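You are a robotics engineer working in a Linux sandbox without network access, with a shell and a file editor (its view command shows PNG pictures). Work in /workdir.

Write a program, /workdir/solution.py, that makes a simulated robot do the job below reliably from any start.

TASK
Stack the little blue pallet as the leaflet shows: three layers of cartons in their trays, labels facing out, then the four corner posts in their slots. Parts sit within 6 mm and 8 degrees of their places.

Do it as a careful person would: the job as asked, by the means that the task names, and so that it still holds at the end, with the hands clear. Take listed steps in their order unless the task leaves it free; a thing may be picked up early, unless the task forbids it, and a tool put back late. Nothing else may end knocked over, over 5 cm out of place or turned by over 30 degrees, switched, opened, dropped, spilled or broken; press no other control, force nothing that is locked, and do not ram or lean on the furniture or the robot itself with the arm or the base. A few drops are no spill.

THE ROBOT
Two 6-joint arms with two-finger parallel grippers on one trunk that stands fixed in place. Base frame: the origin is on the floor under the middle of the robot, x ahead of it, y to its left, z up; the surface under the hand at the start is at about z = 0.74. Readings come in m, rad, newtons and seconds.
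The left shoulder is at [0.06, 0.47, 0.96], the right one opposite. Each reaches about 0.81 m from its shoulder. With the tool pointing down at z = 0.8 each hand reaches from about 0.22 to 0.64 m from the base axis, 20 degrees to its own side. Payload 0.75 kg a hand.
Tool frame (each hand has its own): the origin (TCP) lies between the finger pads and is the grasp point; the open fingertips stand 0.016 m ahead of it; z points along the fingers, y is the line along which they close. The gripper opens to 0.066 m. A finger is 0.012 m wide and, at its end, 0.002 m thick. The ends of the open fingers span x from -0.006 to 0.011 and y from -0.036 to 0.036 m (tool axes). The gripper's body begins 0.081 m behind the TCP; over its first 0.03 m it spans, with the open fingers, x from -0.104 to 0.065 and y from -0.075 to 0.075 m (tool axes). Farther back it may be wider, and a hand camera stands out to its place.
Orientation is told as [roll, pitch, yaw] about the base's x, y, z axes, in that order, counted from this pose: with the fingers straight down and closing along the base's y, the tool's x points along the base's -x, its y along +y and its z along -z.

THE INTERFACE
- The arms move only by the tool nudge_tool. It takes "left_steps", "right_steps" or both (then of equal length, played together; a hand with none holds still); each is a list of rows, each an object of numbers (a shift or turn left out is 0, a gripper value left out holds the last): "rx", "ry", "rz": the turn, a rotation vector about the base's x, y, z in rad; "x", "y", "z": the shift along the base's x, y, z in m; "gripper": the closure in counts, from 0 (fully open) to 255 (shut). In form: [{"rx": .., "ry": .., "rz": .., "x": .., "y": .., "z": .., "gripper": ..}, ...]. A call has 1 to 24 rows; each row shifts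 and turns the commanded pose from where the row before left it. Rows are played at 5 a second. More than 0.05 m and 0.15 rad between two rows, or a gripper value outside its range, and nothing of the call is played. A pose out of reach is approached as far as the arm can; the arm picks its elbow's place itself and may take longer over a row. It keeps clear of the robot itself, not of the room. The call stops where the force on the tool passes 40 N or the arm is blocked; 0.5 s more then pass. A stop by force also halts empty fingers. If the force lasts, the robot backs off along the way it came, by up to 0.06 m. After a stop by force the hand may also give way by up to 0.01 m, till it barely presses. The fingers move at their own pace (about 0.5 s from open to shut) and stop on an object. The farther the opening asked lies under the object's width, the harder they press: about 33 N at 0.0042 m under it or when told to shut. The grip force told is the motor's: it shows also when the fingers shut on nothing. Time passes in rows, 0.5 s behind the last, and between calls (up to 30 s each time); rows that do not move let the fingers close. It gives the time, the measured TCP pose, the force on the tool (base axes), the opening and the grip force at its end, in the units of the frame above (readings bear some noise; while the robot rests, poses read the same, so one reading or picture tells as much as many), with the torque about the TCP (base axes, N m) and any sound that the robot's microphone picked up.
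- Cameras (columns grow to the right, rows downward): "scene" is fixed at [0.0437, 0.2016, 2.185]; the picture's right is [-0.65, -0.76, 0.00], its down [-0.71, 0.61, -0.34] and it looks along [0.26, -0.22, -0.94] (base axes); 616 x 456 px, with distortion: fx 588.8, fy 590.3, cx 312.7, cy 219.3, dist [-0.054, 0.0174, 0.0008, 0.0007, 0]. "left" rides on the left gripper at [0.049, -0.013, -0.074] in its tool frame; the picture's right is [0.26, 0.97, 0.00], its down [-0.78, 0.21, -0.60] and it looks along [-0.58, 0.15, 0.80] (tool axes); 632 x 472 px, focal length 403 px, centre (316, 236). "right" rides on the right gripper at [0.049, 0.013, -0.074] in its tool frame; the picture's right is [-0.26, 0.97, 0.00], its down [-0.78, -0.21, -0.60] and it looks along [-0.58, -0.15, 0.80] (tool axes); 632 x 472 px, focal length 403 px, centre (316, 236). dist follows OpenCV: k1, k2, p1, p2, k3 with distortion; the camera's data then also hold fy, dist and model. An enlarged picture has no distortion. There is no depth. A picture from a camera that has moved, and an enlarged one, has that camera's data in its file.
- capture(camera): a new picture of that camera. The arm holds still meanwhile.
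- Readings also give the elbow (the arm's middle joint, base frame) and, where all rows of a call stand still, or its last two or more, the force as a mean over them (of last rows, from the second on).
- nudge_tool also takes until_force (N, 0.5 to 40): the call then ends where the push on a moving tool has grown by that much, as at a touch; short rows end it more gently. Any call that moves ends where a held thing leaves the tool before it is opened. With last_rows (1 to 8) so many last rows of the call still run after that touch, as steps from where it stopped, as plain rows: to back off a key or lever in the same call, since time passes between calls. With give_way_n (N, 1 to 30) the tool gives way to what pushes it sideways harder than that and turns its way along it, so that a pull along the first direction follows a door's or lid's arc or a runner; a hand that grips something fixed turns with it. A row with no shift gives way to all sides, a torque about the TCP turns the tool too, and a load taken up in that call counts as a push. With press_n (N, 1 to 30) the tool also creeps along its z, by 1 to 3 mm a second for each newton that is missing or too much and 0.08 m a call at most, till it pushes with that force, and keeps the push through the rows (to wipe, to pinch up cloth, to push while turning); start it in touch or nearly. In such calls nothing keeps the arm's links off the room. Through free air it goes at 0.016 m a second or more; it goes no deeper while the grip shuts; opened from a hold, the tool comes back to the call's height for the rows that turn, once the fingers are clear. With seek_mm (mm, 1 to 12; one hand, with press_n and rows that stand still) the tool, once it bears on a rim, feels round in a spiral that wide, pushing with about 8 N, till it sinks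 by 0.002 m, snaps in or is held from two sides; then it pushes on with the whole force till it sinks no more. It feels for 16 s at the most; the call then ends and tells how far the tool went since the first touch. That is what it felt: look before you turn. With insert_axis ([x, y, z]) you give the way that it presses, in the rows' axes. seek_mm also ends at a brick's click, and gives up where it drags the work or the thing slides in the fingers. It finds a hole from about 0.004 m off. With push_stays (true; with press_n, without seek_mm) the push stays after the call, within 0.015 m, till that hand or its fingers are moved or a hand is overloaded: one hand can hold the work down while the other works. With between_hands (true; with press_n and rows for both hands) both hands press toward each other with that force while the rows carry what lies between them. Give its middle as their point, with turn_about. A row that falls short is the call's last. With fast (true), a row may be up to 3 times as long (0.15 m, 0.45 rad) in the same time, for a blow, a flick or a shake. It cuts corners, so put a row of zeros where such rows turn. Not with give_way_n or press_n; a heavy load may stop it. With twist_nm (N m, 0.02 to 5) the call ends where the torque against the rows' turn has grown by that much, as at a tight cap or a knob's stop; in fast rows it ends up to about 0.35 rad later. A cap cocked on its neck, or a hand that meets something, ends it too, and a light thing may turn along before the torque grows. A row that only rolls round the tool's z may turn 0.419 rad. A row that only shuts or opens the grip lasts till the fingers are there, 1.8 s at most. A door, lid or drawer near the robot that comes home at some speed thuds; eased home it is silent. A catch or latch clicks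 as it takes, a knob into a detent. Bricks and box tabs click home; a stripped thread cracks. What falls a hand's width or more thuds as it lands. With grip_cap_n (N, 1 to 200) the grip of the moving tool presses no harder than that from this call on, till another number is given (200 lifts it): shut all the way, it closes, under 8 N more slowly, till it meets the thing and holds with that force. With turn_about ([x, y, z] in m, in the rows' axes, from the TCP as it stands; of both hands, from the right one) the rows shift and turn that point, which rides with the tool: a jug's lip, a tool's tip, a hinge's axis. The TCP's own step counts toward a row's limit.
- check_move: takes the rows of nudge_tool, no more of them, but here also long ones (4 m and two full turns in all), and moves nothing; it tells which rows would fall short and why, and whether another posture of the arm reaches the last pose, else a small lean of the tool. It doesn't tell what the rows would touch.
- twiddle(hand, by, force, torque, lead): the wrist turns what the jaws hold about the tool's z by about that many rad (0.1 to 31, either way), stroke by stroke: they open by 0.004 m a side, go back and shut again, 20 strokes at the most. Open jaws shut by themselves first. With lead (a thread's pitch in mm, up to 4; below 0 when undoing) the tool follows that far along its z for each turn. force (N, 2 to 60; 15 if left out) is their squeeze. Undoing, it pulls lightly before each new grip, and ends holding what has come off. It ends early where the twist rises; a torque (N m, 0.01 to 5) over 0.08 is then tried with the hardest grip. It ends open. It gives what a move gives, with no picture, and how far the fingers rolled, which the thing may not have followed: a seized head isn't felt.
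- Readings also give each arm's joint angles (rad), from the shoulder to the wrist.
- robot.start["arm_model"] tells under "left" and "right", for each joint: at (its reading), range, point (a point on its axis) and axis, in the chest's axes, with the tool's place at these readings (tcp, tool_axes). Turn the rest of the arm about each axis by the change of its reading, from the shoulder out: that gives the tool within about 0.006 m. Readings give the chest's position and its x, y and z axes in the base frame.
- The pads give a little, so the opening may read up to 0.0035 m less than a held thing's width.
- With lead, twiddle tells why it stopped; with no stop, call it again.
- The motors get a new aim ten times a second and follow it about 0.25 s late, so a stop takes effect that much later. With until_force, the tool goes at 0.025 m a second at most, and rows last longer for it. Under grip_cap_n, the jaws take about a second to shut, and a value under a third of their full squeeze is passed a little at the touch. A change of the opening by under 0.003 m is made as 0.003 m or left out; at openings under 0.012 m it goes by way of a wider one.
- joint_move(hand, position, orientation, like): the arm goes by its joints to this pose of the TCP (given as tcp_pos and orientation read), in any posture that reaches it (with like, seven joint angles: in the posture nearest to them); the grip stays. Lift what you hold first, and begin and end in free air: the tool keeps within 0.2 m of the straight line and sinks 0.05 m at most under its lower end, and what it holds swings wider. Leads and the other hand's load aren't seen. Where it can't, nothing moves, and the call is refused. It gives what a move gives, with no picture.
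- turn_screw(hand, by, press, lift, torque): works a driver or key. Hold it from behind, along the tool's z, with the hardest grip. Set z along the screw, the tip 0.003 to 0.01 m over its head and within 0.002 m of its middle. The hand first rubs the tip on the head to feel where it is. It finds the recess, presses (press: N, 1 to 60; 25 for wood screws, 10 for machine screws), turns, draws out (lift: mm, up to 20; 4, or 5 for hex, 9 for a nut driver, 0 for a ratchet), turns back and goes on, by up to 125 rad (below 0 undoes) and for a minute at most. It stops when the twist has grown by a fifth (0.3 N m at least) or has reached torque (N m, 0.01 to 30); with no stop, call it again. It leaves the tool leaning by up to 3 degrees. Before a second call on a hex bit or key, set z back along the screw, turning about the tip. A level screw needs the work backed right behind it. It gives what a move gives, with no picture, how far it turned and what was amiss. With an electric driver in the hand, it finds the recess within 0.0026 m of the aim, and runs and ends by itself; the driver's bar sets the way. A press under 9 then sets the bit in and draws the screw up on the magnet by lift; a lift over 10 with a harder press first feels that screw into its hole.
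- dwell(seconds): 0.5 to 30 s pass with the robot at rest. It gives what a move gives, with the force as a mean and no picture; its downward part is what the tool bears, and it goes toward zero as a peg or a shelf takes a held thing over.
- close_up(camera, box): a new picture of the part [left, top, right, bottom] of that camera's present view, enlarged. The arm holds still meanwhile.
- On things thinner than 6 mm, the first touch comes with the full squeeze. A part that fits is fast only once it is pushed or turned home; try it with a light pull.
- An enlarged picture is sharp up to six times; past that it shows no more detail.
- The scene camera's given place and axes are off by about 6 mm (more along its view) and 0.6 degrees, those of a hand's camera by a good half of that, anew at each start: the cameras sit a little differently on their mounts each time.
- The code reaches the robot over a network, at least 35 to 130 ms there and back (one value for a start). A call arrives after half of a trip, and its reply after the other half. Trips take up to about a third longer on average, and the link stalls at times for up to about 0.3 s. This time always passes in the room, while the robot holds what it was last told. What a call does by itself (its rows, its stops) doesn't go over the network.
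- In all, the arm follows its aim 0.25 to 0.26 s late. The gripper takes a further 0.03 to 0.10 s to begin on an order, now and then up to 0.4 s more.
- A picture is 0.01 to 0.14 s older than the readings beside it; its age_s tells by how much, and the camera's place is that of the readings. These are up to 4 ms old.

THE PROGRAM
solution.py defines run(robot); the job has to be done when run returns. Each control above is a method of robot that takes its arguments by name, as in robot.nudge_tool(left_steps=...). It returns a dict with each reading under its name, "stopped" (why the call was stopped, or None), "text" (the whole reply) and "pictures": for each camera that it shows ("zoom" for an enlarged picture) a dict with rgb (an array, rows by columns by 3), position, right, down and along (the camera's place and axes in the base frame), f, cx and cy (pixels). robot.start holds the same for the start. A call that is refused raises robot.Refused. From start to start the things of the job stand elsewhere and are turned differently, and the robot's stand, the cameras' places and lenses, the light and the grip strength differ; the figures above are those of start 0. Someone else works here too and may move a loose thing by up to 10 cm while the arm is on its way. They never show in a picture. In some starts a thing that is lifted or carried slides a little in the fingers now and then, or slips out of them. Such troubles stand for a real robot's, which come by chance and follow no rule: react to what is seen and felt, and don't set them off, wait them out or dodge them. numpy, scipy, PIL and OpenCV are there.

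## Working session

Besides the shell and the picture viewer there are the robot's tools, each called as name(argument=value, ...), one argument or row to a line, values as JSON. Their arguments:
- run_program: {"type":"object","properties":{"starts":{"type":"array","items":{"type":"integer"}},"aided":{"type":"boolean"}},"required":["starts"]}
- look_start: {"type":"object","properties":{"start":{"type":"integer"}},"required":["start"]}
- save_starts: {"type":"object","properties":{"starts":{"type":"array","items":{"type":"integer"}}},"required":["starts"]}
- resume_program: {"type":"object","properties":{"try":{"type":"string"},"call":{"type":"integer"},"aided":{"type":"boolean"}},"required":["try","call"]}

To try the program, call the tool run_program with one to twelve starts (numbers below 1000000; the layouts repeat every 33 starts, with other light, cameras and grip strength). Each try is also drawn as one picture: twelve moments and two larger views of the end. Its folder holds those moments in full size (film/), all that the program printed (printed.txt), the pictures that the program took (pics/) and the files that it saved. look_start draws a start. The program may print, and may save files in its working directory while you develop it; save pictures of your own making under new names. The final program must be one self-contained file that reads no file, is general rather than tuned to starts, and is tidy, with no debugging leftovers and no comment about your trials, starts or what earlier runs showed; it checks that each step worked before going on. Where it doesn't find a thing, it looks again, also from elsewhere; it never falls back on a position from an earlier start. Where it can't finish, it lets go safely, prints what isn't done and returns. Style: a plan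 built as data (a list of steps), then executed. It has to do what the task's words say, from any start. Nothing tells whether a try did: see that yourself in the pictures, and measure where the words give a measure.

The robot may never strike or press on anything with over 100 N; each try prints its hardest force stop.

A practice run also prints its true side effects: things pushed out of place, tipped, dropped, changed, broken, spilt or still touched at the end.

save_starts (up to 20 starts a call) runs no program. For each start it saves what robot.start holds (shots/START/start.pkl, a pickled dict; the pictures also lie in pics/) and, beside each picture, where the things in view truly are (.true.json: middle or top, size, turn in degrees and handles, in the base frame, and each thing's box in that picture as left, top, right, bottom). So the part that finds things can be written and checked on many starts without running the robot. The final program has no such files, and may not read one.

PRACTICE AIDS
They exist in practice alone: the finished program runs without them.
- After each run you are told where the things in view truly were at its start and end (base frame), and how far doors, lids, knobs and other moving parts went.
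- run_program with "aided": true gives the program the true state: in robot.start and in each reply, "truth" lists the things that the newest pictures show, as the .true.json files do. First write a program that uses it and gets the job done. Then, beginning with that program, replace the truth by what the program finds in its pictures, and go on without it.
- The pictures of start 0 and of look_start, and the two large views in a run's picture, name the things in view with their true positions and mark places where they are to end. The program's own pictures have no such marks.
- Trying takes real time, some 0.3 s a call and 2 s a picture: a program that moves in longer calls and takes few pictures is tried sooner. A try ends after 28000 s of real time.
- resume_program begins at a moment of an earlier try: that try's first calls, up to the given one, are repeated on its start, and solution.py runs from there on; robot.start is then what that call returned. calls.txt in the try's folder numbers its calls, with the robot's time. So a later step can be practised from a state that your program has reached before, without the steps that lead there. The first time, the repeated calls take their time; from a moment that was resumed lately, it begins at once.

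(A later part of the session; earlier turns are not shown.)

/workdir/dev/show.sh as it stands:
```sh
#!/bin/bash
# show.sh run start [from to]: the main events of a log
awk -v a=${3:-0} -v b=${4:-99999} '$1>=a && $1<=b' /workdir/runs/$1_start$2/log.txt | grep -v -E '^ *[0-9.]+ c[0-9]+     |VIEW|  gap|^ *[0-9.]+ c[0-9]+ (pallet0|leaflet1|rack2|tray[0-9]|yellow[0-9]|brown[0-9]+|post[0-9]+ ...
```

run_program(
  starts=[1651,1688,1723,1757,1792,1827,1862,1897,1933,1970,2006,2042],
  aided=true,
)

```text
start 1651: the program ran to its end; ended at 1103 s after 628 calls; force stops 0; side effects: none; picture: runs/026_start1651/film.png
truly, at the start (base frame, m): model pallet middle [0.519, -0.073, 0.755], turned -99.0 degrees; layer tray middle [0.567, 0.139, 0.747], turned -83.0 degrees; small carton middle [0.38, -0.262, 0.76], turned 13.0 degrees; small carton middle [0.288, -0.178, 0.76], turned 82.0 degrees; small carton middle [0.451, 0.381, 0.76], turned 53.0 degrees; small carton middle [0.345, 0.395, 0.76], turned 44.0 degrees; layer tray middle [0.572, -0.273, 0.747], turned -92.0 degrees; small carton middle [0.343, -0.364, 0.76], turned 78.0 degrees; small carton middle [0.459, -0.595, 0.76], turned 127.0 degrees; small carton middle [0.573, -0.545, 0.76], turned 72.0 degrees; small carton middle [0.316, -0.465, 0.76], turned -156.0 degrees; layer tray middle [0.724, 0.332, 0.747], turned 109.0 degrees; small carton middle [0.413, 0.185, 0.76], turned -94.0 degrees; small carton middle [0.317, 0.276, 0.76], turned 112.0 degrees; small carton middle [0.344, -0.058, 0.76], turned -58.0 degrees; small carton middle [0.37, 0.066, 0.76], turned -113.0 degrees
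truly, at the end (base frame, m): model pallet middle [0.394, -0.116, 0.755], turned -96.0 degrees; layer tray middle [0.394, -0.116, 0.82], turned 174.0 degrees; small carton middle [0.434, -0.143, 0.879], turned 84.0 degrees; small carton middle [0.366, -0.155, 0.879], turned -6.0 degrees; layer tray middle [0.394, -0.116, 0.777], turned -96.0 degrees; layer tray middle [0.393, -0.116, 0.863], turned -6.0 degrees; small carton middle [0.352, -0.088, 0.879], turned -96.0 degrees; small carton middle [0.421, -0.075, 0.879], turned 174.0 degrees; corner post middle [0.466, -0.059, 0.834], turned -6.0 degrees; corner post middle [0.322, -0.174, 0.834], turned 174.0 degrees; corner post middle [0.337, -0.045, 0.834], turned 84.0 degrees; corner post middle [0.452, -0.187, 0.834], turned -95.0 degrees; folded blue t-shirt middle [0.465, 0.785, 0.792], turned -90.0 degrees; folded blue t-shirt middle [0.465, 0.78, 0.771], turned -89.0 degrees; folded blue t-shirt middle [0.465, 0.785, 0.75], turned -91.0 degrees
The pallet is stacked.
worst 3.1 placed 19 | setbacks 0
real 1060 s, cpu 81 s, 179 pictures

start 1688: the program ran to its end; ended at 2482 s after 1442 calls; force stops 0; side effects: none; picture: runs/026_start1688/film.png
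truly, at the start (base frame, m): model pallet middle [0.561, -0.009, 0.755], turned -88.0 degrees; layer tray middle [0.624, 0.205, 0.747], turned 104.0 degrees; small carton middle [0.379, -0.307, 0.76], turned -176.0 degrees; small carton middle [0.362, 0.015, 0.76], turned -18.0 degrees; small carton middle [0.443, 0.451, 0.76], turned -116.0 degrees; small carton middle [0.341, 0.425, 0.76], turned 89.0 degrees; layer tray middle [0.578, -0.222, 0.747], turned -19.0 degrees; small carton middle [0.426, -0.547, 0.76], turned 19.0 degrees; small carton middle [0.49, -0.386, 0.76], turned 23.0 degrees; small carton middle [0.395, -0.109, 0.76], turned -52.0 degrees; small carton middle [0.39, -0.216, 0.76], turned -158.0 degrees; layer tray middle [0.677, 0.454, 0.747], turned 132.0 degrees; small carton middle [0.41, 0.222, 0.76], turned 1.0 degrees; small carton middle [0.489, 0.333, 0.76], turned 103.0 degrees; small carton middle [0.486, 0.138, 0.76], turned -83.0 degrees; small carton middle [0.392, 0.124, 0.76], turned -107.0 degrees
truly, at the end (base frame, m): model pallet middle [0.354, -0.069, 0.755], turned -79.0 degrees; layer tray middle [0.354, -0.069, 0.863], turned 101.0 degrees; small carton middle [0.307, -0.052, 0.879], turned -79.0 degrees; small carton middle [0.34, -0.115, 0.879], turned 11.0 degrees; small carton middle [0.401, -0.083, 0.879], turned 101.0 degrees; layer tray middle [0.353, -0.069, 0.777], turned -169.0 degrees; layer tray middle [0.354, -0.068, 0.82], turned -169.0 degrees; small carton middle [0.368, -0.022, 0.879], turned -168.0 degrees; corner post middle [0.405, 0.007, 0.834], turned 11.0 degrees; corner post middle [0.429, -0.12, 0.834], turned -79.0 degrees; corner post middle [0.277, -0.017, 0.834], turned 101.0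 degrees; corner post middle [0.302, -0.145, 0.834], turned -169.0 degrees; folded blue t-shirt middle [0.514, 0.835, 0.792], turned -90.0 degrees; folded blue t-shirt middle [0.515, 0.83, 0.771], turned -89.0 degrees
The pallet is stacked.
worst 3.6 placed 19 | setbacks 2
real 2181 s, cpu 181 s, 405 pictures

start 1723: the program ran to its end; ended at 2028 s after 1229 calls; force stops 0; side effects: none; picture: runs/026_start1723/film.png
truly, at the start (base frame, m): model pallet middle [0.51, -0.022, 0.755], turned -99.0 degrees; layer tray middle [0.571, 0.208, 0.747], turned -88.0 degrees; small carton middle [0.502, -0.46, 0.76], turned 92.0 degrees; small carton middle [0.342, 0.004, 0.76], turned -53.0 degrees; small carton middle [0.466, 0.41, 0.76], turned -80.0 degrees; small carton middle [0.37, 0.398, 0.76], turned 98.0 degrees; layer tray middle [0.595, -0.209, 0.747], turned -86.0 degrees; small carton middle [0.46, -0.315, 0.76], turned 49.0 degrees; small carton middle [0.386, -0.527, 0.76], turned -151.0 degrees; small carton middle [0.352, -0.384, 0.76], turned 135.0 degrees; small carton middle [0.356, -0.249, 0.76], turned -74.0 degrees; layer tray middle [0.65, 0.408, 0.747], turned 23.0 degrees; small carton middle [0.43, 0.246, 0.76], turned -101.0 degrees; small carton middle [0.337, 0.218, 0.76], turned 43.0 degrees; small carton middle [0.42, 0.137, 0.76], turned -90.0 degrees; small carton middle [0.304, 0.112, 0.76], turned -3.0 degrees
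truly, at the end (base frame, m): model pallet middle [0.377, -0.084, 0.755], turned -98.0 degrees; layer tray middle [0.376, -0.085, 0.82], turned -9.0 degrees; small carton middle [0.337, -0.052, 0.793], turned -98.0 degrees; small carton middle [0.407, -0.042, 0.879], turned 171.0 degrees; small carton middle [0.348, -0.12, 0.879], turned -8.0 degrees; layer tray middle [0.376, -0.082, 0.777], turned 172.0 degrees; small carton middle [0.33, -0.101, 0.836], turned -99.0 degrees; layer tray middle [0.377, -0.083, 0.863], turned -98.0 degrees; small carton middle [0.416, -0.111, 0.879], turned 82.0 degrees; small carton middle [0.338, -0.053, 0.879], turned -98.0 degrees; corner post middle [0.45, -0.028, 0.834], turned -8.0 degrees; corner post middle [0.303, -0.139, 0.834], turned 172.0 degrees; corner post middle [0.322, -0.01, 0.834], turned 82.0 degrees; corner post middle [0.432, -0.158, 0.834], turned -98.0 degrees; folded blue t-shirt middle [0.464, 0.835, 0.792], turned -90.0 degrees; folded blue t-shirt middle [0.465, 0.83, 0.771], turned -89.0 degrees
The pallet is stacked.
worst 5.1 placed 19 | setbacks 3
real 1923 s, cpu 171 s, 344 pictures

start 1757: the program ran to its end; ended at 1829 s after 1074 calls; force stops 0; side effects: none; picture: runs/026_start1757/film.png
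truly, at the start (base frame, m): model pallet middle [0.56, -0.021, 0.755], turned -104.0 degrees; layer tray middle [0.564, 0.193, 0.747], turned -64.0 degrees; small carton middle [0.698, -0.267, 0.76], turned 146.0 degrees; small carton middle [0.376, -0.052, 0.76], turned 158.0 degrees; small carton middle [0.409, 0.478, 0.76], turned -73.0 degrees; small carton middle [0.317, 0.445, 0.76], turned 56.0 degrees; layer tray middle [0.558, -0.217, 0.747], turned -87.0 degrees; small carton middle [0.482, -0.516, 0.76], turned 139.0 degrees; small carton middle [0.417, -0.273, 0.76], turned 59.0 degrees; small carton middle [0.308, -0.256, 0.76], turned -165.0 degrees; small carton middle [0.325, -0.394, 0.76], turned 120.0 degrees; layer tray middle [0.653, 0.391, 0.747], turned 87.0 degrees; small carton middle [0.405, 0.25, 0.76], turned -57.0 degrees; small carton middle [0.327, 0.124, 0.76], turned -166.0 degrees; small carton middle [0.41, 0.125, 0.76], turned -90.0 degrees; small carton middle [0.42, 0.386, 0.76], turned -179.0 degrees
truly, at the end (base frame, m): model pallet middle [0.372, -0.096, 0.755], turned -97.0 degrees; layer tray middle [0.373, -0.096, 0.82], turned 82.0 degrees; small carton middle [0.4, -0.056, 0.879], turned 172.0 degrees; small carton middle [0.345, -0.136, 0.879], turned -7.0 degrees; layer tray middle [0.373, -0.095, 0.777], turned -96.0 degrees; layer tray middle [0.372, -0.097, 0.863], turned -97.0 degrees; small carton middle [0.332, -0.068, 0.879], turned -97.0 degrees; small carton middle [0.412, -0.124, 0.879], turned 83.0 degrees; corner post middle [0.445, -0.038, 0.834], turned -6.0 degrees; corner post middle [0.3, -0.152, 0.834], turned 173.0 degrees; corner post middle [0.316, -0.023, 0.834], turned 83.0 degrees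; corner post middle [0.43, -0.167, 0.834], turned -97.0 degrees; folded blue t-shirt middle [0.465, 0.835, 0.792], turned -90.0 degrees; folded blue t-shirt middle [0.465, 0.83, 0.771], turned -89.0 degrees; folded blue t-shirt middle [0.465, 0.835, 0.75], turned -91.0 degrees
The pallet is stacked.
worst 3.0 placed 19 | setbacks 1
real 1718 s, cpu 145 s, 302 pictures

start 1792: the program ran to its end; ended at 1286 s after 713 calls; force stops 0; side effects: none; picture: runs/026_start1792/film.png
truly, at the start (base frame, m): model pallet middle [0.523, -0.012, 0.755], turned -99.0 degrees; layer tray middle [0.566, 0.181, 0.747], turned -86.0 degrees; small carton middle [0.426, -0.184, 0.76], turned -86.0 degrees; small carton middle [0.344, -0.088, 0.76], turned 4.0 degrees; small carton middle [0.418, 0.393, 0.76], turned -91.0 degrees; small carton middle [0.331, 0.456, 0.76], turned -15.0 degrees; layer tray middle [0.586, -0.201, 0.747], turned 89.0 degrees; small carton middle [0.347, -0.433, 0.76], turned -47.0 degrees; small carton middle [0.527, -0.507, 0.76], turned 115.0 degrees; small carton middle [0.643, -0.352, 0.76], turned -125.0 degrees; small carton middle [0.34, -0.193, 0.76], turned -82.0 degrees; layer tray middle [0.649, 0.38, 0.747], turned 21.0 degrees; small carton middle [0.395, 0.255, 0.76], turned -104.0 degrees; small carton middle [0.366, 0.121, 0.76], turned 134.0 degrees; small carton middle [0.319, 0.015, 0.76], turned 31.0 degrees; small carton middle [0.311, 0.236, 0.76], turned -98.0 degrees
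truly, at the end (base frame, m): model pallet middle [0.383, -0.117, 0.755], turned -99.0 degrees; layer tray middle [0.383, -0.117, 0.82], turned -9.0 degrees; small carton middle [0.421, -0.146, 0.793], turned 81.0 degrees; small carton middle [0.412, -0.077, 0.879], turned 171.0 degrees; small carton middle [0.354, -0.156, 0.879], turned -9.0 degrees; layer tray middle [0.382, -0.116, 0.777], turned 81.0 degrees; small carton middle [0.397, -0.164, 0.836], turned -9.0 degrees; small carton middle [0.337, -0.133, 0.836], turned -99.0 degrees; layer tray middle [0.383, -0.116, 0.863], turned -99.0 degrees; small carton middle [0.354, -0.154, 0.793], turned -9.0 degrees; small carton middle [0.344, -0.087, 0.879], turned -99.0 degrees; small carton middle [0.422, -0.144, 0.879], turned 81.0 degrees; corner post middle [0.457, -0.062, 0.834], turned -9.0 degrees; corner post middle [0.308, -0.17, 0.834], turned 171.0 degrees; corner post middle [0.328, -0.042, 0.834], turned 81.0 degrees; corner post middle [0.436, -0.191, 0.834], turned -99.0 degrees
The pallet is stacked.
worst 3.0 placed 19 | setbacks 0
real 1252 s, cpu 102 s, 212 pictures

start 1827: the program ran to its end; ended at 1285 s after 750 calls; force stops 0; side effects: none; picture: runs/026_start1827/film.png
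truly, at the start (base frame, m): model pallet middle [0.577, -0.054, 0.755], turned 96.0 degrees; layer tray middle [0.644, 0.159, 0.747], turned 1.0 degrees; small carton middle [0.481, -0.579, 0.76], turned 36.0 degrees; small carton middle [0.38, -0.14, 0.76], turned 47.0 degrees; small carton middle [0.453, 0.419, 0.76], turned -6.0 degrees; small carton middle [0.388, 0.326, 0.76], turned 101.0 degrees; layer tray middle [0.587, -0.259, 0.747], turned -77.0 degrees; small carton middle [0.472, -0.472, 0.76], turned -101.0 degrees; small carton middle [0.377, -0.462, 0.76], turned 10.0 degrees; small carton middle [0.443, -0.351, 0.76], turned -86.0 degrees; small carton middle [0.359, -0.276, 0.76], turned -90.0 degrees; layer tray middle [0.736, 0.367, 0.747], turned 18.0 degrees; small carton middle [0.471, 0.148, 0.76], turned 28.0 degrees; small carton middle [0.336, 0.213, 0.76], turned 118.0 degrees; small carton middle [0.421, -0.031, 0.76], turned 16.0 degrees; small carton middle [0.363, 0.079, 0.76], turned 131.0 degrees
truly, at the end (base frame, m): model pallet middle [0.389, -0.121, 0.755], turned 100.0 degrees; layer tray middle [0.39, -0.121, 0.82], turned 100.0 degrees; small carton middle [0.343, -0.105, 0.793], turned -80.0 degrees; small carton middle [0.374, -0.166, 0.879], turned 9.0 degrees; small carton middle [0.436, -0.135, 0.879], turned 99.0 degrees; layer tray middle [0.389, -0.121, 0.777], turned 100.0 degrees; small carton middle [0.359, -0.082, 0.836], turned -170.0 degrees; small carton middle [0.35, -0.152, 0.836], turned -80.0 degrees; layer tray middle [0.389, -0.121, 0.863], turned 100.0 degrees; small carton middle [0.342, -0.106, 0.879], turned -81.0 degrees; small carton middle [0.404, -0.075, 0.879], turned -171.0 degrees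; small carton middle [0.403, -0.073, 0.793], turned -170.0 degrees; small carton middle [0.373, -0.167, 0.793], turned 10.0 degrees; corner post middle [0.443, -0.046, 0.834], turned 10.0 degrees; corner post middle [0.337, -0.196, 0.834], turned -170.0 degrees; corner post middle [0.315, -0.068, 0.834], turned 100.0 degrees
The pallet is stacked.
worst 3.1 placed 19 | setbacks 3
real 1244 s, cpu 94 s, 205 pictures

start 1862: the program ran to its end; ended at 1301 s after 735 calls; force stops 1, the hardest at 48 N; side effects: none; picture: runs/026_start1862/film.png
truly, at the start (base frame, m): model pallet middle [0.517, -0.021, 0.755], turned -97.0 degrees; layer tray middle [0.611, 0.177, 0.747], turned -99.0 degrees; small carton middle [0.333, -0.097, 0.76], turned -81.0 degrees; small carton middle [0.356, -0.255, 0.76], turned -143.0 degrees; small carton middle [0.437, 0.375, 0.76], turned -80.0 degrees; small carton middle [0.329, 0.4, 0.76], turned -77.0 degrees; layer tray middle [0.543, -0.207, 0.747], turned -92.0 degrees; small carton middle [0.372, -0.5, 0.76], turned -161.0 degrees; small carton middle [0.415, -0.396, 0.76], turned -71.0 degrees; small carton middle [0.692, -0.466, 0.76], turned -87.0 degrees; small carton middle [0.35, 0.024, 0.76], turned 41.0 degrees; layer tray middle [0.59, 0.393, 0.747], turned -22.0 degrees; small carton middle [0.478, 0.164, 0.76], turned -94.0 degrees; small carton middle [0.365, 0.294, 0.76], turned -85.0 degrees; small carton middle [0.295, 0.237, 0.76], turned 93.0 degrees; small carton middle [0.391, 0.144, 0.76], turned 99.0 degrees
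truly, at the end (base frame, m): model pallet middle [0.373, -0.099, 0.755], turned -92.0 degrees; layer tray middle [0.373, -0.099, 0.82], turned -2.0 degrees; small carton middle [0.416, -0.122, 0.879], turned 88.0 degrees; small carton middle [0.347, -0.14, 0.879], turned -2.0 degrees; layer tray middle [0.374, -0.098, 0.777], turned -92.0 degrees; small carton middle [0.329, -0.121, 0.836], turned -92.0 degrees; small carton middle [0.352, -0.055, 0.836], turned 178.0 degrees; layer tray middle [0.373, -0.098, 0.863], turned -2.0 degrees; small carton middle [0.4, -0.055, 0.879], turned 178.0 degrees; small carton middle [0.331, -0.073, 0.879], turned -92.0 degrees; corner post middle [0.44, -0.037, 0.834], turned -3.0 degrees; corner post middle [0.305, -0.162, 0.834], turned 177.0 degrees; corner post middle [0.31, -0.032, 0.834], turned 87.0 degrees; corner post middle [0.435, -0.167, 0.834], turned -92.0 degrees; folded blue t-shirt middle [0.464, 0.835, 0.792], turned -90.0 degrees; folded blue t-shirt middle [0.465, 0.83, 0.771], turned -89.0 degrees
The pallet is stacked.
worst 5.3 placed 19 | setbacks 1
real 1278 s, cpu 95 s, 213 pictures

start 1897: the program ran to its end; ended at 1283 s after 708 calls; force stops 0; side effects: none; picture: runs/026_start1897/film.png
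truly, at the start (base frame, m): model pallet middle [0.549, -0.012, 0.755], turned -91.0 degrees; layer tray middle [0.598, 0.174, 0.747], turned -95.0 degrees; small carton middle [0.378, -0.039, 0.76], turned 178.0 degrees; small carton middle [0.402, -0.154, 0.76], turned 161.0 degrees; small carton middle [0.397, 0.405, 0.76], turned -87.0 degrees; small carton middle [0.311, 0.381, 0.76], turned -103.0 degrees; layer tray middle [0.598, -0.205, 0.747], turned -89.0 degrees; small carton middle [0.714, -0.446, 0.76], turned 46.0 degrees; small carton middle [0.412, -0.499, 0.76], turned -167.0 degrees; small carton middle [0.387, -0.304, 0.76], turned -74.0 degrees; small carton middle [0.385, -0.405, 0.76], turned -172.0 degrees; layer tray middle [0.687, 0.364, 0.747], turned 124.0 degrees; small carton middle [0.435, 0.3, 0.76], turned -81.0 degrees; small carton middle [0.319, 0.048, 0.76], turned 106.0 degrees; small carton middle [0.434, 0.187, 0.76], turned -98.0 degrees; small carton middle [0.334, 0.194, 0.76], turned -19.0 degrees
truly, at the end (base frame, m): model pallet middle [0.427, -0.138, 0.755], turned -92.0 degrees; layer tray middle [0.427, -0.139, 0.82], turned 88.0 degrees; small carton middle [0.384, -0.112, 0.793], turned -92.0 degrees; small carton middle [0.403, -0.177, 0.879], turned -2.0 degrees; small carton middle [0.469, -0.159, 0.879], turned 88.0 degrees; layer tray middle [0.427, -0.137, 0.777], turned -92.0 degrees; small carton middle [0.383, -0.161, 0.836], turned -92.0 degrees; small carton middle [0.406, -0.095, 0.836], turned 178.0 degrees; layer tray middle [0.427, -0.136, 0.863], turned 178.0 degrees; small carton middle [0.452, -0.093, 0.879], turned 178.0 degrees; small carton middle [0.403, -0.178, 0.793], turned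 -2.0 degrees; small carton middle [0.385, -0.112, 0.879], turned -92.0 degrees; corner post middle [0.493, -0.074, 0.834], turned -1.0 degrees; corner post middle [0.36, -0.2, 0.834], turned 179.0 degrees; corner post middle [0.364, -0.071, 0.834], turned 89.0 degrees; corner post middle [0.49, -0.204, 0.834], turned -91.0 degrees
The pallet is stacked.
worst 3.3 placed 19 | setbacks 2
real 1245 s, cpu 92 s, 201 pictures

start 1933: the program ran to its end; ended at 1245 s after 719 calls; force stops 0; side effects: none; picture: runs/026_start1933/film.png
truly, at the start (base frame, m): model pallet middle [0.595, -0.103, 0.755], turned -90.0 degrees; layer tray middle [0.647, 0.1, 0.747], turned -102.0 degrees; small carton middle [0.459, -0.231, 0.76], turned -98.0 degrees; small carton middle [0.432, -0.056, 0.76], turned 132.0 degrees; small carton middle [0.448, 0.273, 0.76], turned -108.0 degrees; small carton middle [0.449, 0.428, 0.76], turned 11.0 degrees; layer tray middle [0.59, -0.29, 0.747], turned 169.0 degrees; small carton middle [0.46, -0.553, 0.76], turned -56.0 degrees; small carton middle [0.354, -0.539, 0.76], turned 67.0 degrees; small carton middle [0.366, -0.256, 0.76], turned 178.0 degrees; small carton middle [0.378, -0.429, 0.76], turned 168.0 degrees; layer tray middle [0.625, 0.345, 0.747], turned 136.0 degrees; small carton middle [0.333, -0.039, 0.76], turned 115.0 degrees; small carton middle [0.419, 0.174, 0.76], turned 180.0 degrees; small carton middle [0.327, 0.095, 0.76], turned 82.0 degrees; small carton middle [0.436, 0.048, 0.76], turned -94.0 degrees
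truly, at the end (base frame, m): model pallet middle [0.39, -0.122, 0.755], turned -85.0 degrees; layer tray middle [0.39, -0.122, 0.82], turned 5.0 degrees; small carton middle [0.436, -0.142, 0.879], turned 94.0 degrees; small carton middle [0.373, -0.166, 0.879], turned 4.0 degrees; layer tray middle [0.39, -0.122, 0.777], turned 95.0 degrees; layer tray middle [0.391, -0.123, 0.863], turned 5.0 degrees; small carton middle [0.346, -0.103, 0.879], turned -86.0 degrees; small carton middle [0.41, -0.077, 0.879], turned -175.0 degrees; corner post middle [0.45, -0.052, 0.834], turned 4.0 degrees; corner post middle [0.46, -0.181, 0.834], turned -85.0 degrees; corner post middle [0.32, -0.063, 0.834], turned 95.0 degrees; corner post middle [0.331, -0.192, 0.834], turned -175.0 degrees; folded blue t-shirt middle [0.515, 0.78, 0.771], turned -89.0 degrees; folded blue t-shirt middle [0.515, 0.785, 0.75], turned -91.0 degrees
The pallet is stacked.
worst 3.3 placed 19 | setbacks 1
real 1166 s, cpu 93 s, 207 pictures

start 1970: the program ran to its end; ended at 1373 s after 782 calls; force stops 0; side effects: none; picture: runs/026_start1970/film.png
truly, at the start (base frame, m): model pallet middle [0.553, 0.078, 0.755], turned -84.0 degrees; layer tray middle [0.571, 0.302, 0.747], turned -90.0 degrees; small carton middle [0.391, -0.003, 0.76], turned -75.0 degrees; small carton middle [0.327, -0.206, 0.76], turned -25.0 degrees; small carton middle [0.392, 0.477, 0.76], turned -18.0 degrees; small carton middle [0.296, 0.592, 0.76], turned -100.0 degrees; layer tray middle [0.547, -0.114, 0.747], turned -83.0 degrees; small carton middle [0.602, -0.377, 0.76], turned 44.0 degrees; small carton middle [0.334, -0.403, 0.76], turned 0.0 degrees; small carton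 middle [0.416, -0.211, 0.76], turned -96.0 degrees; small carton middle [0.46, -0.414, 0.76], turned -96.0 degrees; layer tray middle [0.58, 0.522, 0.747], turned 8.0 degrees; small carton middle [0.417, 0.292, 0.76], turned -74.0 degrees; small carton middle [0.306, 0.016, 0.76], turned -113.0 degrees; small carton middle [0.358, 0.115, 0.76], turned -6.0 degrees; corner post middle [0.577, -0.296, 0.832], turned -91.0 degrees
truly, at the end (base frame, m): model pallet middle [0.38, -0.073, 0.755], turned -84.0 degrees; layer tray middle [0.38, -0.074, 0.82], turned 96.0 degrees; small carton middle [0.334, -0.054, 0.793], turned -84.0 degrees; small carton middle [0.425, -0.09, 0.879], turned 96.0 degrees; small carton middle [0.361, -0.117, 0.879], turned 6.0 degrees; layer tray middle [0.38, -0.073, 0.777], turned -174.0 degrees; small carton middle [0.353, -0.033, 0.836], turned -174.0 degrees; layer tray middle [0.38, -0.073, 0.863], turned -174.0 degrees; small carton middle [0.334, -0.054, 0.879], turned -84.0 degrees; small carton middle [0.398, -0.027, 0.879], turned -174.0 degrees; small carton middle [0.399, -0.027, 0.793], turned -174.0 degrees; corner post middle [0.438, -0.001, 0.834], turned 8.0 degrees; corner post middle [0.323, -0.144, 0.834], turned -174.0 degrees; corner post middle [0.309, -0.016, 0.834], turned 96.0 degrees; corner post middle [0.452, -0.131, 0.834], turned -84.0 degrees; folded blue t-shirt middle [0.464, 0.935, 0.792], turned -90.0 degrees
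The pallet is stacked.
worst 2.4 placed 19 | setbacks 1
real 1320 s, cpu 113 s, 221 pictures

start 2006: the program ran to its end; ended at 1325 s after 785 calls; force stops 0; side effects: none; picture: runs/026_start2006/film.png
truly, at the start (base frame, m): model pallet middle [0.553, 0.045, 0.755], turned -4.0 degrees; layer tray middle [0.55, 0.222, 0.747], turned -90.0 degrees; small carton middle [0.413, -0.122, 0.76], turned -78.0 degrees; small carton middle [0.303, -0.064, 0.76], turned 100.0 degrees; small carton middle [0.366, 0.409, 0.76], turned -105.0 degrees; small carton middle [0.346, 0.527, 0.76], turned -37.0 degrees; layer tray middle [0.546, -0.159, 0.747], turned 177.0 degrees; small carton middle [0.353, -0.4, 0.76], turned 33.0 degrees; small carton middle [0.406, -0.292, 0.76], turned -107.0 degrees; small carton middle [0.676, -0.428, 0.76], turned -135.0 degrees; small carton middle [0.28, -0.186, 0.76], turned 93.0 degrees; layer tray middle [0.635, 0.404, 0.747], turned -68.0 degrees; small carton middle [0.415, 0.217, 0.76], turned -85.0 degrees; small carton middle [0.322, 0.287, 0.76], turned -90.0 degrees; small carton middle [0.388, 0.101, 0.76], turned -27.0 degrees; small carton middle [0.288, 0.138, 0.76], turned -72.0 degrees
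truly, at the end (base frame, m): model pallet middle [0.422, -0.124, 0.755], turned -18.0 degrees; layer tray middle [0.422, -0.125, 0.82], turned 162.0 degrees; small carton middle [0.387, -0.157, 0.879], turned -18.0 degrees; small carton middle [0.389, -0.089, 0.879], turned -108.0 degrees; layer tray middle [0.423, -0.124, 0.777], turned 162.0 degrees; small carton middle [0.413, -0.077, 0.836], turned 162.0 degrees; small carton middle [0.375, -0.133, 0.836], turned -108.0 degrees; layer tray middle [0.422, -0.123, 0.863], turned -108.0 degrees; small carton middle [0.457, -0.089, 0.879], turned 161.0 degrees; small carton middle [0.456, -0.159, 0.879], turned 72.0 degrees; corner post middle [0.464, -0.206, 0.834], turned -108.0 degrees; corner post middle [0.504, -0.083, 0.834], turned -19.0 degrees; corner post middle [0.381, -0.042, 0.834], turned 72.0 degrees; corner post middle [0.341, -0.166, 0.834], turned 162.0 degrees; folded blue t-shirt middle [0.465, 0.885, 0.792], turned -90.0 degrees; folded blue t-shirt middle [0.465, 0.88, 0.771], turned -89.0 degrees
The pallet is stacked.
worst 3.6 placed 19 | setbacks 0
real 1275 s, cpu 101 s, 224 pictures

start 2042: the program ran to its end; ended at 1789 s after 1089 calls; force stops 0; side effects: none; picture: runs/026_start2042/film.png
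truly, at the start (base frame, m): model pallet middle [0.524, -0.018, 0.755], turned -87.0 degrees; layer tray middle [0.534, 0.18, 0.747], turned -75.0 degrees; small carton middle [0.434, -0.181, 0.76], turned -71.0 degrees; small carton middle [0.35, -0.193, 0.76], turned 102.0 degrees; small carton middle [0.454, 0.365, 0.76], turned -77.0 degrees; small carton middle [0.356, 0.386, 0.76], turned -8.0 degrees; layer tray middle [0.564, -0.205, 0.747], turned -86.0 degrees; small carton middle [0.39, -0.468, 0.76], turned 117.0 degrees; small carton middle [0.306, -0.403, 0.76], turned 82.0 degrees; small carton middle [0.668, -0.505, 0.76], turned 106.0 degrees; small carton middle [0.432, -0.303, 0.76], turned -87.0 degrees; layer tray middle [0.652, 0.393, 0.747], turned 5.0 degrees; small carton middle [0.344, -0.032, 0.76], turned -107.0 degrees; small carton middle [0.332, 0.263, 0.76], turned -75.0 degrees; small carton middle [0.406, 0.177, 0.76], turned -96.0 degrees; small carton middle [0.314, 0.083, 0.76], turned -132.0 degrees
truly, at the end (base frame, m): model pallet middle [0.358, -0.062, 0.755], turned -89.0 degrees; layer tray middle [0.36, -0.061, 0.82], turned -178.0 degrees; small carton middle [0.338, -0.106, 0.879], turned 2.0 degrees; small carton middle [0.316, -0.039, 0.879], turned -88.0 degrees; layer tray middle [0.359, -0.063, 0.777], turned -88.0 degrees; small carton middle [0.336, -0.018, 0.836], turned -177.0 degrees; layer tray middle [0.359, -0.063, 0.863], turned -179.0 degrees; small carton middle [0.402, -0.082, 0.879], turned 92.0 degrees; small carton middle [0.38, -0.017, 0.879], turned -178.0 degrees; corner post middle [0.658, -0.61, 0.751], turned -150.0 degrees; corner post middle [0.425, -0.126, 0.834], turned -89.0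 degrees; corner post middle [0.292, 0.001, 0.834], turned 91.0 degrees; corner post middle [0.295, -0.128, 0.834], turned -179.0 degrees; folded blue t-shirt middle [0.465, 0.835, 0.792], turned -90.0 degrees; folded blue t-shirt middle [0.465, 0.83, 0.771], turned -89.0 degrees; folded blue t-shirt middle [0.465, 0.835, 0.75], turned -91.0 degrees
Stopped because no hand can take the part. Not done: post 4, stand clear.
worst 5.2 placed 18 | setbacks 11
real 1692 s, cpu 148 s, 318 pictures
```

```bash
cd /workdir && for s in 1688 1723 1757; do echo == $s; W=130 dev/show.sh 026 $s | grep -v -E 'released|SETDOWN|DRAGGED' | awk '/STEP tray 1/{p=1} p' | cut -c1-125 | grep -E 'STEP|SETBACK|LOSE|SEARCH|SOUND|STOPPED|ADOPT' | awk '{printf "%s | ", $0; if (NR%3==0) print ""}' | sed 's/  */ /g' | cut -c1-330; done
```

```text
== 1688
 145.5 c75 STEP tray 1 | 178.3 c95 STEP carton 1 of layer 1 | 212.2 c118 STEP carton 2 of layer 1 | 
 261.2 c146 STEP carton 3 of layer 1 | 309.4 c173 STEP carton 4 of layer 1 | 381.4 c212 STEP tray 2 | 
 499.8 c281 STEP carton 1 of layer 2 | 535.4 c304 STEP carton 2 of layer 2 | 584.3 c328 STEP carton 3 of layer 2 | 
 623.8 c352 STEP carton 4 of layer 2 | 673.7 c380 STEP tray 3 | 901.4 c520 STEP carton 1 of layer 3 | 
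 973.0 c559 STEP carton 1 of layer 2 | 1092.0 c631 STEP carton 2 of layer 2 | 1092.0 c631 STEP carton 3 of layer 2 | 
1092.0 c631 STEP carton 4 of layer 2 | 1175.7 c688 SETBACK a pose is out of the right arm's reach | 1198.9 c701 STEP tray 2 | 
1309.4 c763 STEP tray 1 | 1473.1 c857 STEP carton 1 of layer 1 | 1505.1 c878 STEP carton 2 of layer 1 | 
1541.7 c901 STEP carton 3 of layer 1 | 1594.5 c931 STEP carton 4 of layer 1 | 1635.1 c953 STEP tray 2 | 
1673.1 c979 STEP carton 1 of layer 2 | 1706.3 c1000 STEP carton 2 of layer 2 | 1744.5 c1023 STEP carton 3 of layer 2 | 
1788.1 c1052 STEP carton 4 of layer 2 | 1826.6 c1074 STEP tray 3 | 1875.2 c1099 STEP carton 1 of layer 3 | 
1944.6 c1136 STEP carton 2 of layer 3 | 2018.8 c1177 STEP carton 3 of layer 3 | 2095.3 c1217 STEP carton 4 of layer 3 | 
2175.2 c1258 STEP post 1 | 2218.9 c1284 STEP post 2 | 2270.4 c1316 STEP post 3 | 
2356.7 c1371 STEP post 4 | 2401.7 c1400 SETBACK a pose is out of the right arm's reach | 2473.5 c1440 STEP stand clear | 
== 1723
 110.2 c53 STEP tray 1 | 156.6 c83 STEP carton 1 of layer 1 | 173.7 c92 STOPPED stopped in row 5 (right hand): the held thing left the tool; the commanded pose is now the measured one cl | 
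 173.7 c92 SETBACK the right arm was stopped: stopped in row 5 (right hand): the held thing left the tool; the commanded pose | 173.7 c92 LOSE brown14 | 178.8 c97 ADOPT brown14 True [ 0.49 -0.46] | 
 221.7 c123 STEP carton 2 of layer 1 | 255.6 c145 STEP carton 3 of layer 1 | 325.5 c183 STEP carton 4 of layer 1 | 
 397.3 c223 STEP tray 2 | 542.1 c308 STEP carton 1 of layer 2 | 568.2 c327 STEP carton 2 of layer 2 | 
 611.5 c350 STEP carton 3 of layer 2 | 643.7 c373 STEP carton 4 of layer 2 | 680.2 c397 STEP tray 3 | 
 748.2 c437 STEP carton 1 of layer 3 | 818.0 c476 STEP carton 2 of layer 3 | 886.5 c516 STEP carton 3 of layer 3 | 
 956.7 c558 STEP carton 4 of layer 3 | 1032.5 c601 STEP post 1 | 1106.9 c654 STEP post 2 | 
1153.4 c685 STEP post 3 | 1197.5 c714 STEP post 4 | 1244.3 c743 SETBACK the post cannot be lined up with its slot | 
1289.1 c770 SETBACK a pose is out of the right arm's reach | 1363.3 c818 STEP tray 3 | 1692.2 c1014 STEP carton 1 of layer 3 | 
1725.3 c1034 STEP carton 2 of layer 3 | 1763.6 c1058 STEP carton 3 of layer 3 | 1809.8 c1086 STEP carton 4 of layer 3 | 
1847.5 c1109 STEP post 1 | 1888.9 c1135 STEP post 2 | 1938.8 c1172 STEP post 3 | 
1978.5 c1200 STEP post 4 | 2023.2 c1228 STEP stand clear | 
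== 1757
 169.4 c78 STEP tray 1 | 221.0 c114 STEP carton 1 of layer 1 | 253.4 c135 STEP carton 2 of layer 1 | 
 292.5 c157 STEP carton 3 of layer 1 | 359.5 c195 STEP carton 4 of layer 1 | 399.7 c218 STEP tray 2 | 
 469.1 c258 STEP carton 1 of layer 2 | 502.7 c282 STEP carton 2 of layer 2 | 530.6 c301 STEP carton 3 of layer 2 | 
 569.0 c326 STEP carton 4 of layer 2 | 604.5 c348 STEP tray 3 | 680.3 c393 STEP carton 1 of layer 3 | 
 757.1 c434 STEP carton 2 of layer 3 | 831.5 c477 STEP carton 3 of layer 3 | 915.4 c522 STEP carton 4 of layer 3 | 
 984.6 c559 STEP post 1 | 1046.4 c604 STEP post 2 | 1097.6 c633 STEP post 3 | 
1141.7 c662 STEP post 4 | 1158.0 c673 SETBACK the post cannot be lined up with its slot | 1238.7 c725 STEP tray 3 | 
1492.7 c876 STEP carton 1 of layer 3 | 1526.8 c897 STEP carton 2 of layer 3 | 1566.6 c920 STEP carton 3 of layer 3 | 
1601.8 c943 STEP carton 4 of layer 3 | 1643.8 c968 STEP post 1 | 1685.8 c993 STEP post 2 | 
1723.1 c1015 STEP post 3 | 1775.9 c1046 STEP post 4 | 1823.7 c1073 STEP stand clear | 
```

```bash
cd /workdir && W=170 dev/show.sh 026 1688 670 1480 | grep -v SETDOWN | cut -c1-170
```

```text
 673.7 c380   stack tray3[ 0.7 -1.   0.2] yellow6[-23.6  41.6   0.4] yellow9[43.  23.4  0.5] yellow7[-43.1 -24.5   0.3] yellow8[ 23.1 -43.8   0.2]
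 673.7 c380 STEP tray 3
 673.7 c381 PICK left tray4 [0.68 0.45] tilt 0 
 704.1 c396   released tray4 [ 0.1  -0.18  0.    0.    0.    0.2 ]
 704.1 c397 PICK right tray4 [0.53 0.02] tilt 24 
 738.3 c415   released tray4 [ -3.45  -0.35   0.    -0.04   0.2  -90.43]
 742.5 c417   stack tray4[ 1.1 -3.4 -0.3]
 742.5 c418 PICK right tray4 [ 0.36 -0.07] tilt 0 
 770.5 c435   released tray4 [ 3.72 -2.78 -0.05 -0.12  0.12  0.25]
 773.1 c437   stack tray4[ 3.8 -2.8  0.3]
 773.1 c438 PICK right tray4 [ 0.36 -0.07] tilt 0 
 803.4 c459   released tray4 [-0.18  0.03  0.02 -0.17  0.09  0.6 ]
 805.9 c461   stack tray4[ 1.1 -0.7  1.3]
 805.9 c462 PICK right tray4 [ 0.36 -0.07] tilt 0 
 850.4 c489   released tray4 [  -1.44    0.38    0.01    0.16    0.25 -179.93]
 857.4 c493   stack tray4[ 2.4 -0.4  0.3]
 857.4 c494 PICK right tray4 [ 0.36 -0.07] tilt 0 
 899.0 c518   released tray4 [   0.03   -0.58    0.01    0.12    0.18 -179.69]
 901.4 c520   stack tray4[0.8 0.5 0.5]
 901.4 c520 STEP carton 1 of layer 3
 901.4 c521 PICK left brown11 [0.42 0.22] tilt 0 
 928.0 c534   released brown11 [-0.69  0.38  0.05 -0.   -0.01  0.12]
 928.0 c535 PICK right brown11 [0.3  0.09] tilt 12 
 969.4 c557   released brown11 [ 0.08  1.74  0.13 -0.01  0.01 -0.25]
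 973.0 c559   stack tray4[0.8 0.2 0.4] brown11[23.5 42.   0.3]
 973.0 c559 STEP carton 1 of layer 2
 973.0 c560 PICK right brown11 [ 0.31 -0.06] tilt 12 
 996.5 c572   released brown11 [-0.54 -0.18  0.07  0.01 -0.   -0.11]
 996.5 c573 PICK right tray4 [ 0.36 -0.07] tilt 0 
1018.5 c585   released tray4 [-0.87 -0.61 -0.18  0.13  0.05  0.48]
1018.5 c586 PICK right yellow6 [ 0.32 -0.1 ] tilt 0 
1050.8 c606   released yellow6 [ 2.07 -2.14  0.05 -0.2  -0.1   0.  ]
1054.3 c608   stack tray3[ 2.  -3.5  0. ] yellow6[-18.7  37.1  -0. ] yellow9[46.9 19.   0.2] yellow7[-42.  -27.1   0.1] yellow8[ 24.1 -46.2   0.1]
1054.3 c609 PICK right yellow6 [ 0.32 -0.1 ] tilt 0 
1085.0 c627   released yellow6 [-1.57  0.88  0.05 -0.17 -0.08  0.1 ]
1092.0 c631   stack tray3[ 1.9 -3.   0.1] yellow6[-22.5  40.7   0.3] yellow7[-42.1 -26.6   0. ] yellow9[47.1 19.3  0.3] yellow8[ 23.9 -45.8   0.1]
1092.0 c631 STEP carton 2 of layer 2
1092.0 c631 STEP carton 3 of layer 2
1092.0 c631 STEP carton 4 of layer 2
1092.0 c632 PICK right yellow9 [ 0.33 -0.03] tilt 0 
1117.2 c649   released yellow9 [-1.16  1.25  0.09 -0.11  0.14  0.09]
1124.3 c653   stack tray3[ 1.8 -3.4 -0. ] yellow6[-22.4  40.8   0.3] yellow9[43.5 18.7  0.2] yellow7[-42.1 -26.8   0. ] yellow8[ 23.8 -46.5  -0. ]
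1124.3 c654 PICK right yellow9 [ 0.33 -0.03] tilt 0 
1150.7 c672   released yellow9 [-1.33  0.45  0.12 -0.08  0.17  0.11]
1157.6 c676   stack tray3[ 1.9 -3.3 -0.1] yellow6[-22.2  40.9   0.2] yellow9[44.5 18.6  0.2] yellow7[-42.  -26.7  -0.1] yellow8[ 24.  -47.5  -0.5]
1157.6 c677 PICK right yellow9 [ 0.33 -0.03] tilt 0 
1175.7 c688 SETBACK a pose is out of the right arm's reach
1195.2 c699   released yellow9 [ 1.08 -0.76 -0.02  0.04  0.17  0.03]
1198.9 c701   stack tray3[ 8.3 -4.5 -4. ] yellow6[-14.   41.   -4.1] yellow8[ 27.2 -50.8  -4.8] yellow7[-37.  -24.9  -3.9]
1198.9 c701 STEP tray 2
1198.9 c702 PICK right yellow6 [ 0.32 -0.09] tilt 12 
1222.0 c714   released yellow6 [ 0.79 -0.32  0.05  0.   -0.02  0.05]
1222.0 c715 PICK right yellow8 [ 0.4  -0.03] tilt 0 
1246.4 c728   released yellow8 [ 2.25 -1.89  0.01 -0.01  0.01  0.51]
1246.4 c729 PICK right yellow7 [ 0.39 -0.1 ] tilt 0 
1278.8 c743   released yellow7 [-0.05 -0.82  0.02  0.    0.01  0.22]
1278.8 c744 PICK right tray3 [ 0.36 -0.06] tilt 0 
1302.7 c759   released tray3 [ 0.76 -0.34 -0.12 -0.09  0.11  0.35]
1309.4 c763   stack tray3[ 2.5 -0.4  0.5]
1309.4 c763 STEP tray 1
1309.4 c764 PICK right tray3 [ 0.36 -0.07] tilt 0 
1337.4 c779   released tray3 [ 3.07  0.65 -0.05  0.04  0.04  0.33]
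1337.4 c780 PICK right brown15 [ 0.34 -0.12] tilt 0 
1362.9 c793   released brown15 [-1.61  0.38  0.09 -0.   -0.02  0.  ]
1362.9 c794 PICK right brown10 [ 0.31 -0.06] tilt 0 
1383.3 c806   released brown10 [ 1.2   0.24  0.02 -0.01  0.01  0.16]
1383.3 c807 PICK left brown13 [ 0.37 -0.02] tilt 12 
1416.0 c823   released brown13 [-0.49 -0.43  0.07  0.    0.02  0.07]
1416.0 c824 PICK left brown17 [ 0.41 -0.08] tilt 24 
1440.2 c837   released brown17 [-0.4  -0.2   0.07  0.01 -0.02 -0.18]
1440.2 c838 PICK right tray5 [ 0.36 -0.07] tilt 0 
1470.5 c855   released tray5 [  0.75   0.04  -0.01  -0.06   0.15 -89.85]
1473.1 c857   stack tray5[-0.   0.5  0.2]
1473.1 c857 STEP carton 1 of layer 1
1473.1 c858 PICK right brown10 [ 0.5 -0.1] tilt 0 
```

```bash
cd /workdir && W=170 dev/show.sh 026 1757 975 1260 | cut -c1-190;  W=170 dev/show.sh 026 1723 1020 1380 | cut -c1-190
```

```text
 981.8 c557   released brown14 [ 0.18  1.06 -0.01  0.1  -0.13  0.09]
 984.6 c559   stack tray4[ 1.5 -0.9 -0.2] brown15[25.3 43.5  0.3] brown14[-40.3  22.3  -0.3] brown12[-19.9 -43.2  -0. ] brown10[ 45.8 -22.8   0. ]
 984.6 c559 STEP post 1
 984.6 c560 PICK right post19 [ 0.48 -0.37] tilt 12 
1039.3 c600   released post19 [ 0.17  0.2   1.28  0.31  0.22 -0.03]
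1046.4 c604   stack tray4[ 1.4 -0.9 -0.3] brown15[25.2 43.4  0.2] brown10[ 45.6 -22.7   0. ] brown14[-40.4  22.1  -0.3] brown12[-20.1 -43.6   0.1]
1046.4 c604 STEP post 2
1046.4 c605 PICK right post18 [ 0.54 -0.37] tilt 12 
1090.4 c629   released post18 [ 0.19  0.36  1.42  0.12 -0.03 -0.04]
1097.6 c633   stack tray4[ 1.2 -0.5 -0.3] brown15[25.1 43.9  0.2] brown14[-40.7  22.5  -0.2] brown10[ 45.5 -22.3  -0. ] brown12[-20.1 -43.2   0.1]
1097.6 c633 STEP post 3
1097.6 c634 PICK right post20 [ 0.48 -0.43] tilt 12 
1127.2 c654   released post20 [ 0.12 -0.03  1.13  0.14 -0.    0.15]
1141.7 c662   stack tray4[ 1.1 -0.5 -0.3] brown15[24.9 43.8  0.1] brown14[-40.8  22.5  -0.2] brown10[ 45.3 -22.2   0.1] brown12[-20.3 -43.2   0.2]
1141.7 c662 STEP post 4
1141.7 c663 PICK right post21 [ 0.54 -0.42] tilt 12 
1158.0 c673 SETBACK the post cannot be lined up with its slot
1160.7 c674 SETDOWN [ 0.53 -0.23]
1180.5 c685   released post21 [ 0.33 -0.96  1.25 -0.07 -0.22 -0.32]
1183.9 c687   stack tray4[-1.5 -1.4 -3.2] brown15[24.6 41.7 -2.8] brown10[ 41.7 -25.4  -2.8] brown14[-42.1  23.6  -3.1] brown12[-24.9 -43.   -2.8]
1183.9 c688 PICK right post21 [ 0.55 -0.23] tilt 12 
1235.1 c723   released post21 [ 0.02 -0.03  1.17 -0.03  0.18  0.04]
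1238.7 c725   stack tray4[-1.6 -0.7 -2.1] brown15[23.6 43.4 -1.6] brown10[ 42.  -23.1  -1.6] brown14[-42.7  23.8  -1.9] brown12[-24.2 -42.3  -1.3]
1238.7 c725 STEP tray 3
1238.7 c726 PICK right post19 [ 0.31 -0.02] tilt 12 
1257.1 c735 SETDOWN [ 0.3  -0.28]
1025.1 c597   released brown16 [ 0.01  0.75  0.25 -0.07  0.03 -0.23]
1032.5 c601   stack tray5[-0.8  0.4 -0.4] brown11[23.1 43.8 -0.6] brown16[-42.9  23.8  -0.4] brown12[ 43.  -22.1  -0.2] brown15[-23.  -43.7  -0.6]
1032.5 c601 STEP post 1
1032.5 c602 PICK right post19 [ 0.6  -0.37] tilt 12 
1099.9 c650   released post19 [ 0.3   0.24  0.99  0.27  0.11 -0.35]
1106.9 c654   stack tray5[-0.7  0.3 -0.3] brown16[-42.9  23.6  -0.3] brown11[23.3 43.6 -0.6] brown12[ 43.  -22.1  -0.1] brown15[-22.9 -44.   -0.6]
1106.9 c654 STEP post 2
1106.9 c655 PICK right post20 [ 0.6  -0.43] tilt 12 
1146.5 c681   released post20 [ 0.34  0.03  1.34  0.02  0.02 -0.05]
1153.4 c685   stack tray5[-0.7  0.5 -0.2] brown16[-43.   23.6  -0.2] brown11[23.3 43.9 -0.5] brown12[ 43.1 -21.9   0. ] brown15[-22.8 -43.9  -0.6]
1153.4 c685 STEP post 3
1153.4 c686 PICK right post18 [ 0.66 -0.37] tilt 12 
1183.3 c706   released post18 [ 0.79  0.85  1.2   0.13 -0.3   0.11]
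1197.5 c714   stack tray5[-0.9  0.5 -0.2] brown16[-43.1  23.5  -0.3] brown11[23.2 43.7 -0.5] brown12[ 43.  -21.8   0.1] brown15[-22.9 -43.9  -0.5]
1197.5 c714 STEP post 4
1197.5 c715 PICK right post21 [ 0.66 -0.43] tilt 12 ROUGH
1209.7 c721 SETDOWN [ 0.56 -0.55]
1225.4 c732   released post21 [ 0.33  0.36  0.79 -0.38  0.07  0.69]
1225.4 c733 PICK right post21 [ 0.54 -0.56] tilt 12 
1244.3 c743 SETBACK the post cannot be lined up with its slot
1246.9 c744 SETDOWN [ 0.48 -0.28]
1260.8 c754   released post21 [ 1.9   1.42  0.43  0.05  0.08 -0.25]
1275.0 c762   stack tray5[-4.7 -0.2 -3.7] brown11[21.7 41.7 -3.8] brown16[-45.5  25.3  -3.7] brown12[ 37.5 -25.2  -3.4] brown15[-29.6 -43.3  -4. ]
1275.0 c763 PICK right post21 [ 0.47 -0.29] tilt 18 
1289.1 c770 SETBACK a pose is out of the right arm's reach
1289.1 c770 SETDOWN [ 0.48 -0.3 ]
1302.4 c780   released post21 [ 1.15  1.28  1.25 -0.05  0.17  0.3 ]
1316.4 c788   stack tray5[-4.9 -0.3 -3.6] brown11[21.6 41.7 -3.8] brown16[-45.6  25.2  -3.7] brown12[ 37.4 -25.2  -3.4] brown15[-29.7 -43.3  -4. ]
1316.4 c789 PICK right post21 [ 0.47 -0.31] tilt 12 
1355.3 c814   released post21 [0.99 0.16 0.54 0.07 0.13 0.27]
1363.3 c818   stack tray5[-4.7  0.1 -3. ] brown11[21.6 42.4 -3.2] brown16[-45.6  25.4  -3.1] brown12[ 38.1 -24.4  -2.8] brown15[-29.1 -43.2  -3.5]
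1363.3 c818 STEP tray 3
1363.3 c819 PICK right post19 [ 0.33 -0.01] tilt 12 
1375.0 c825 SETDOWN [ 0.33 -0.28]
```

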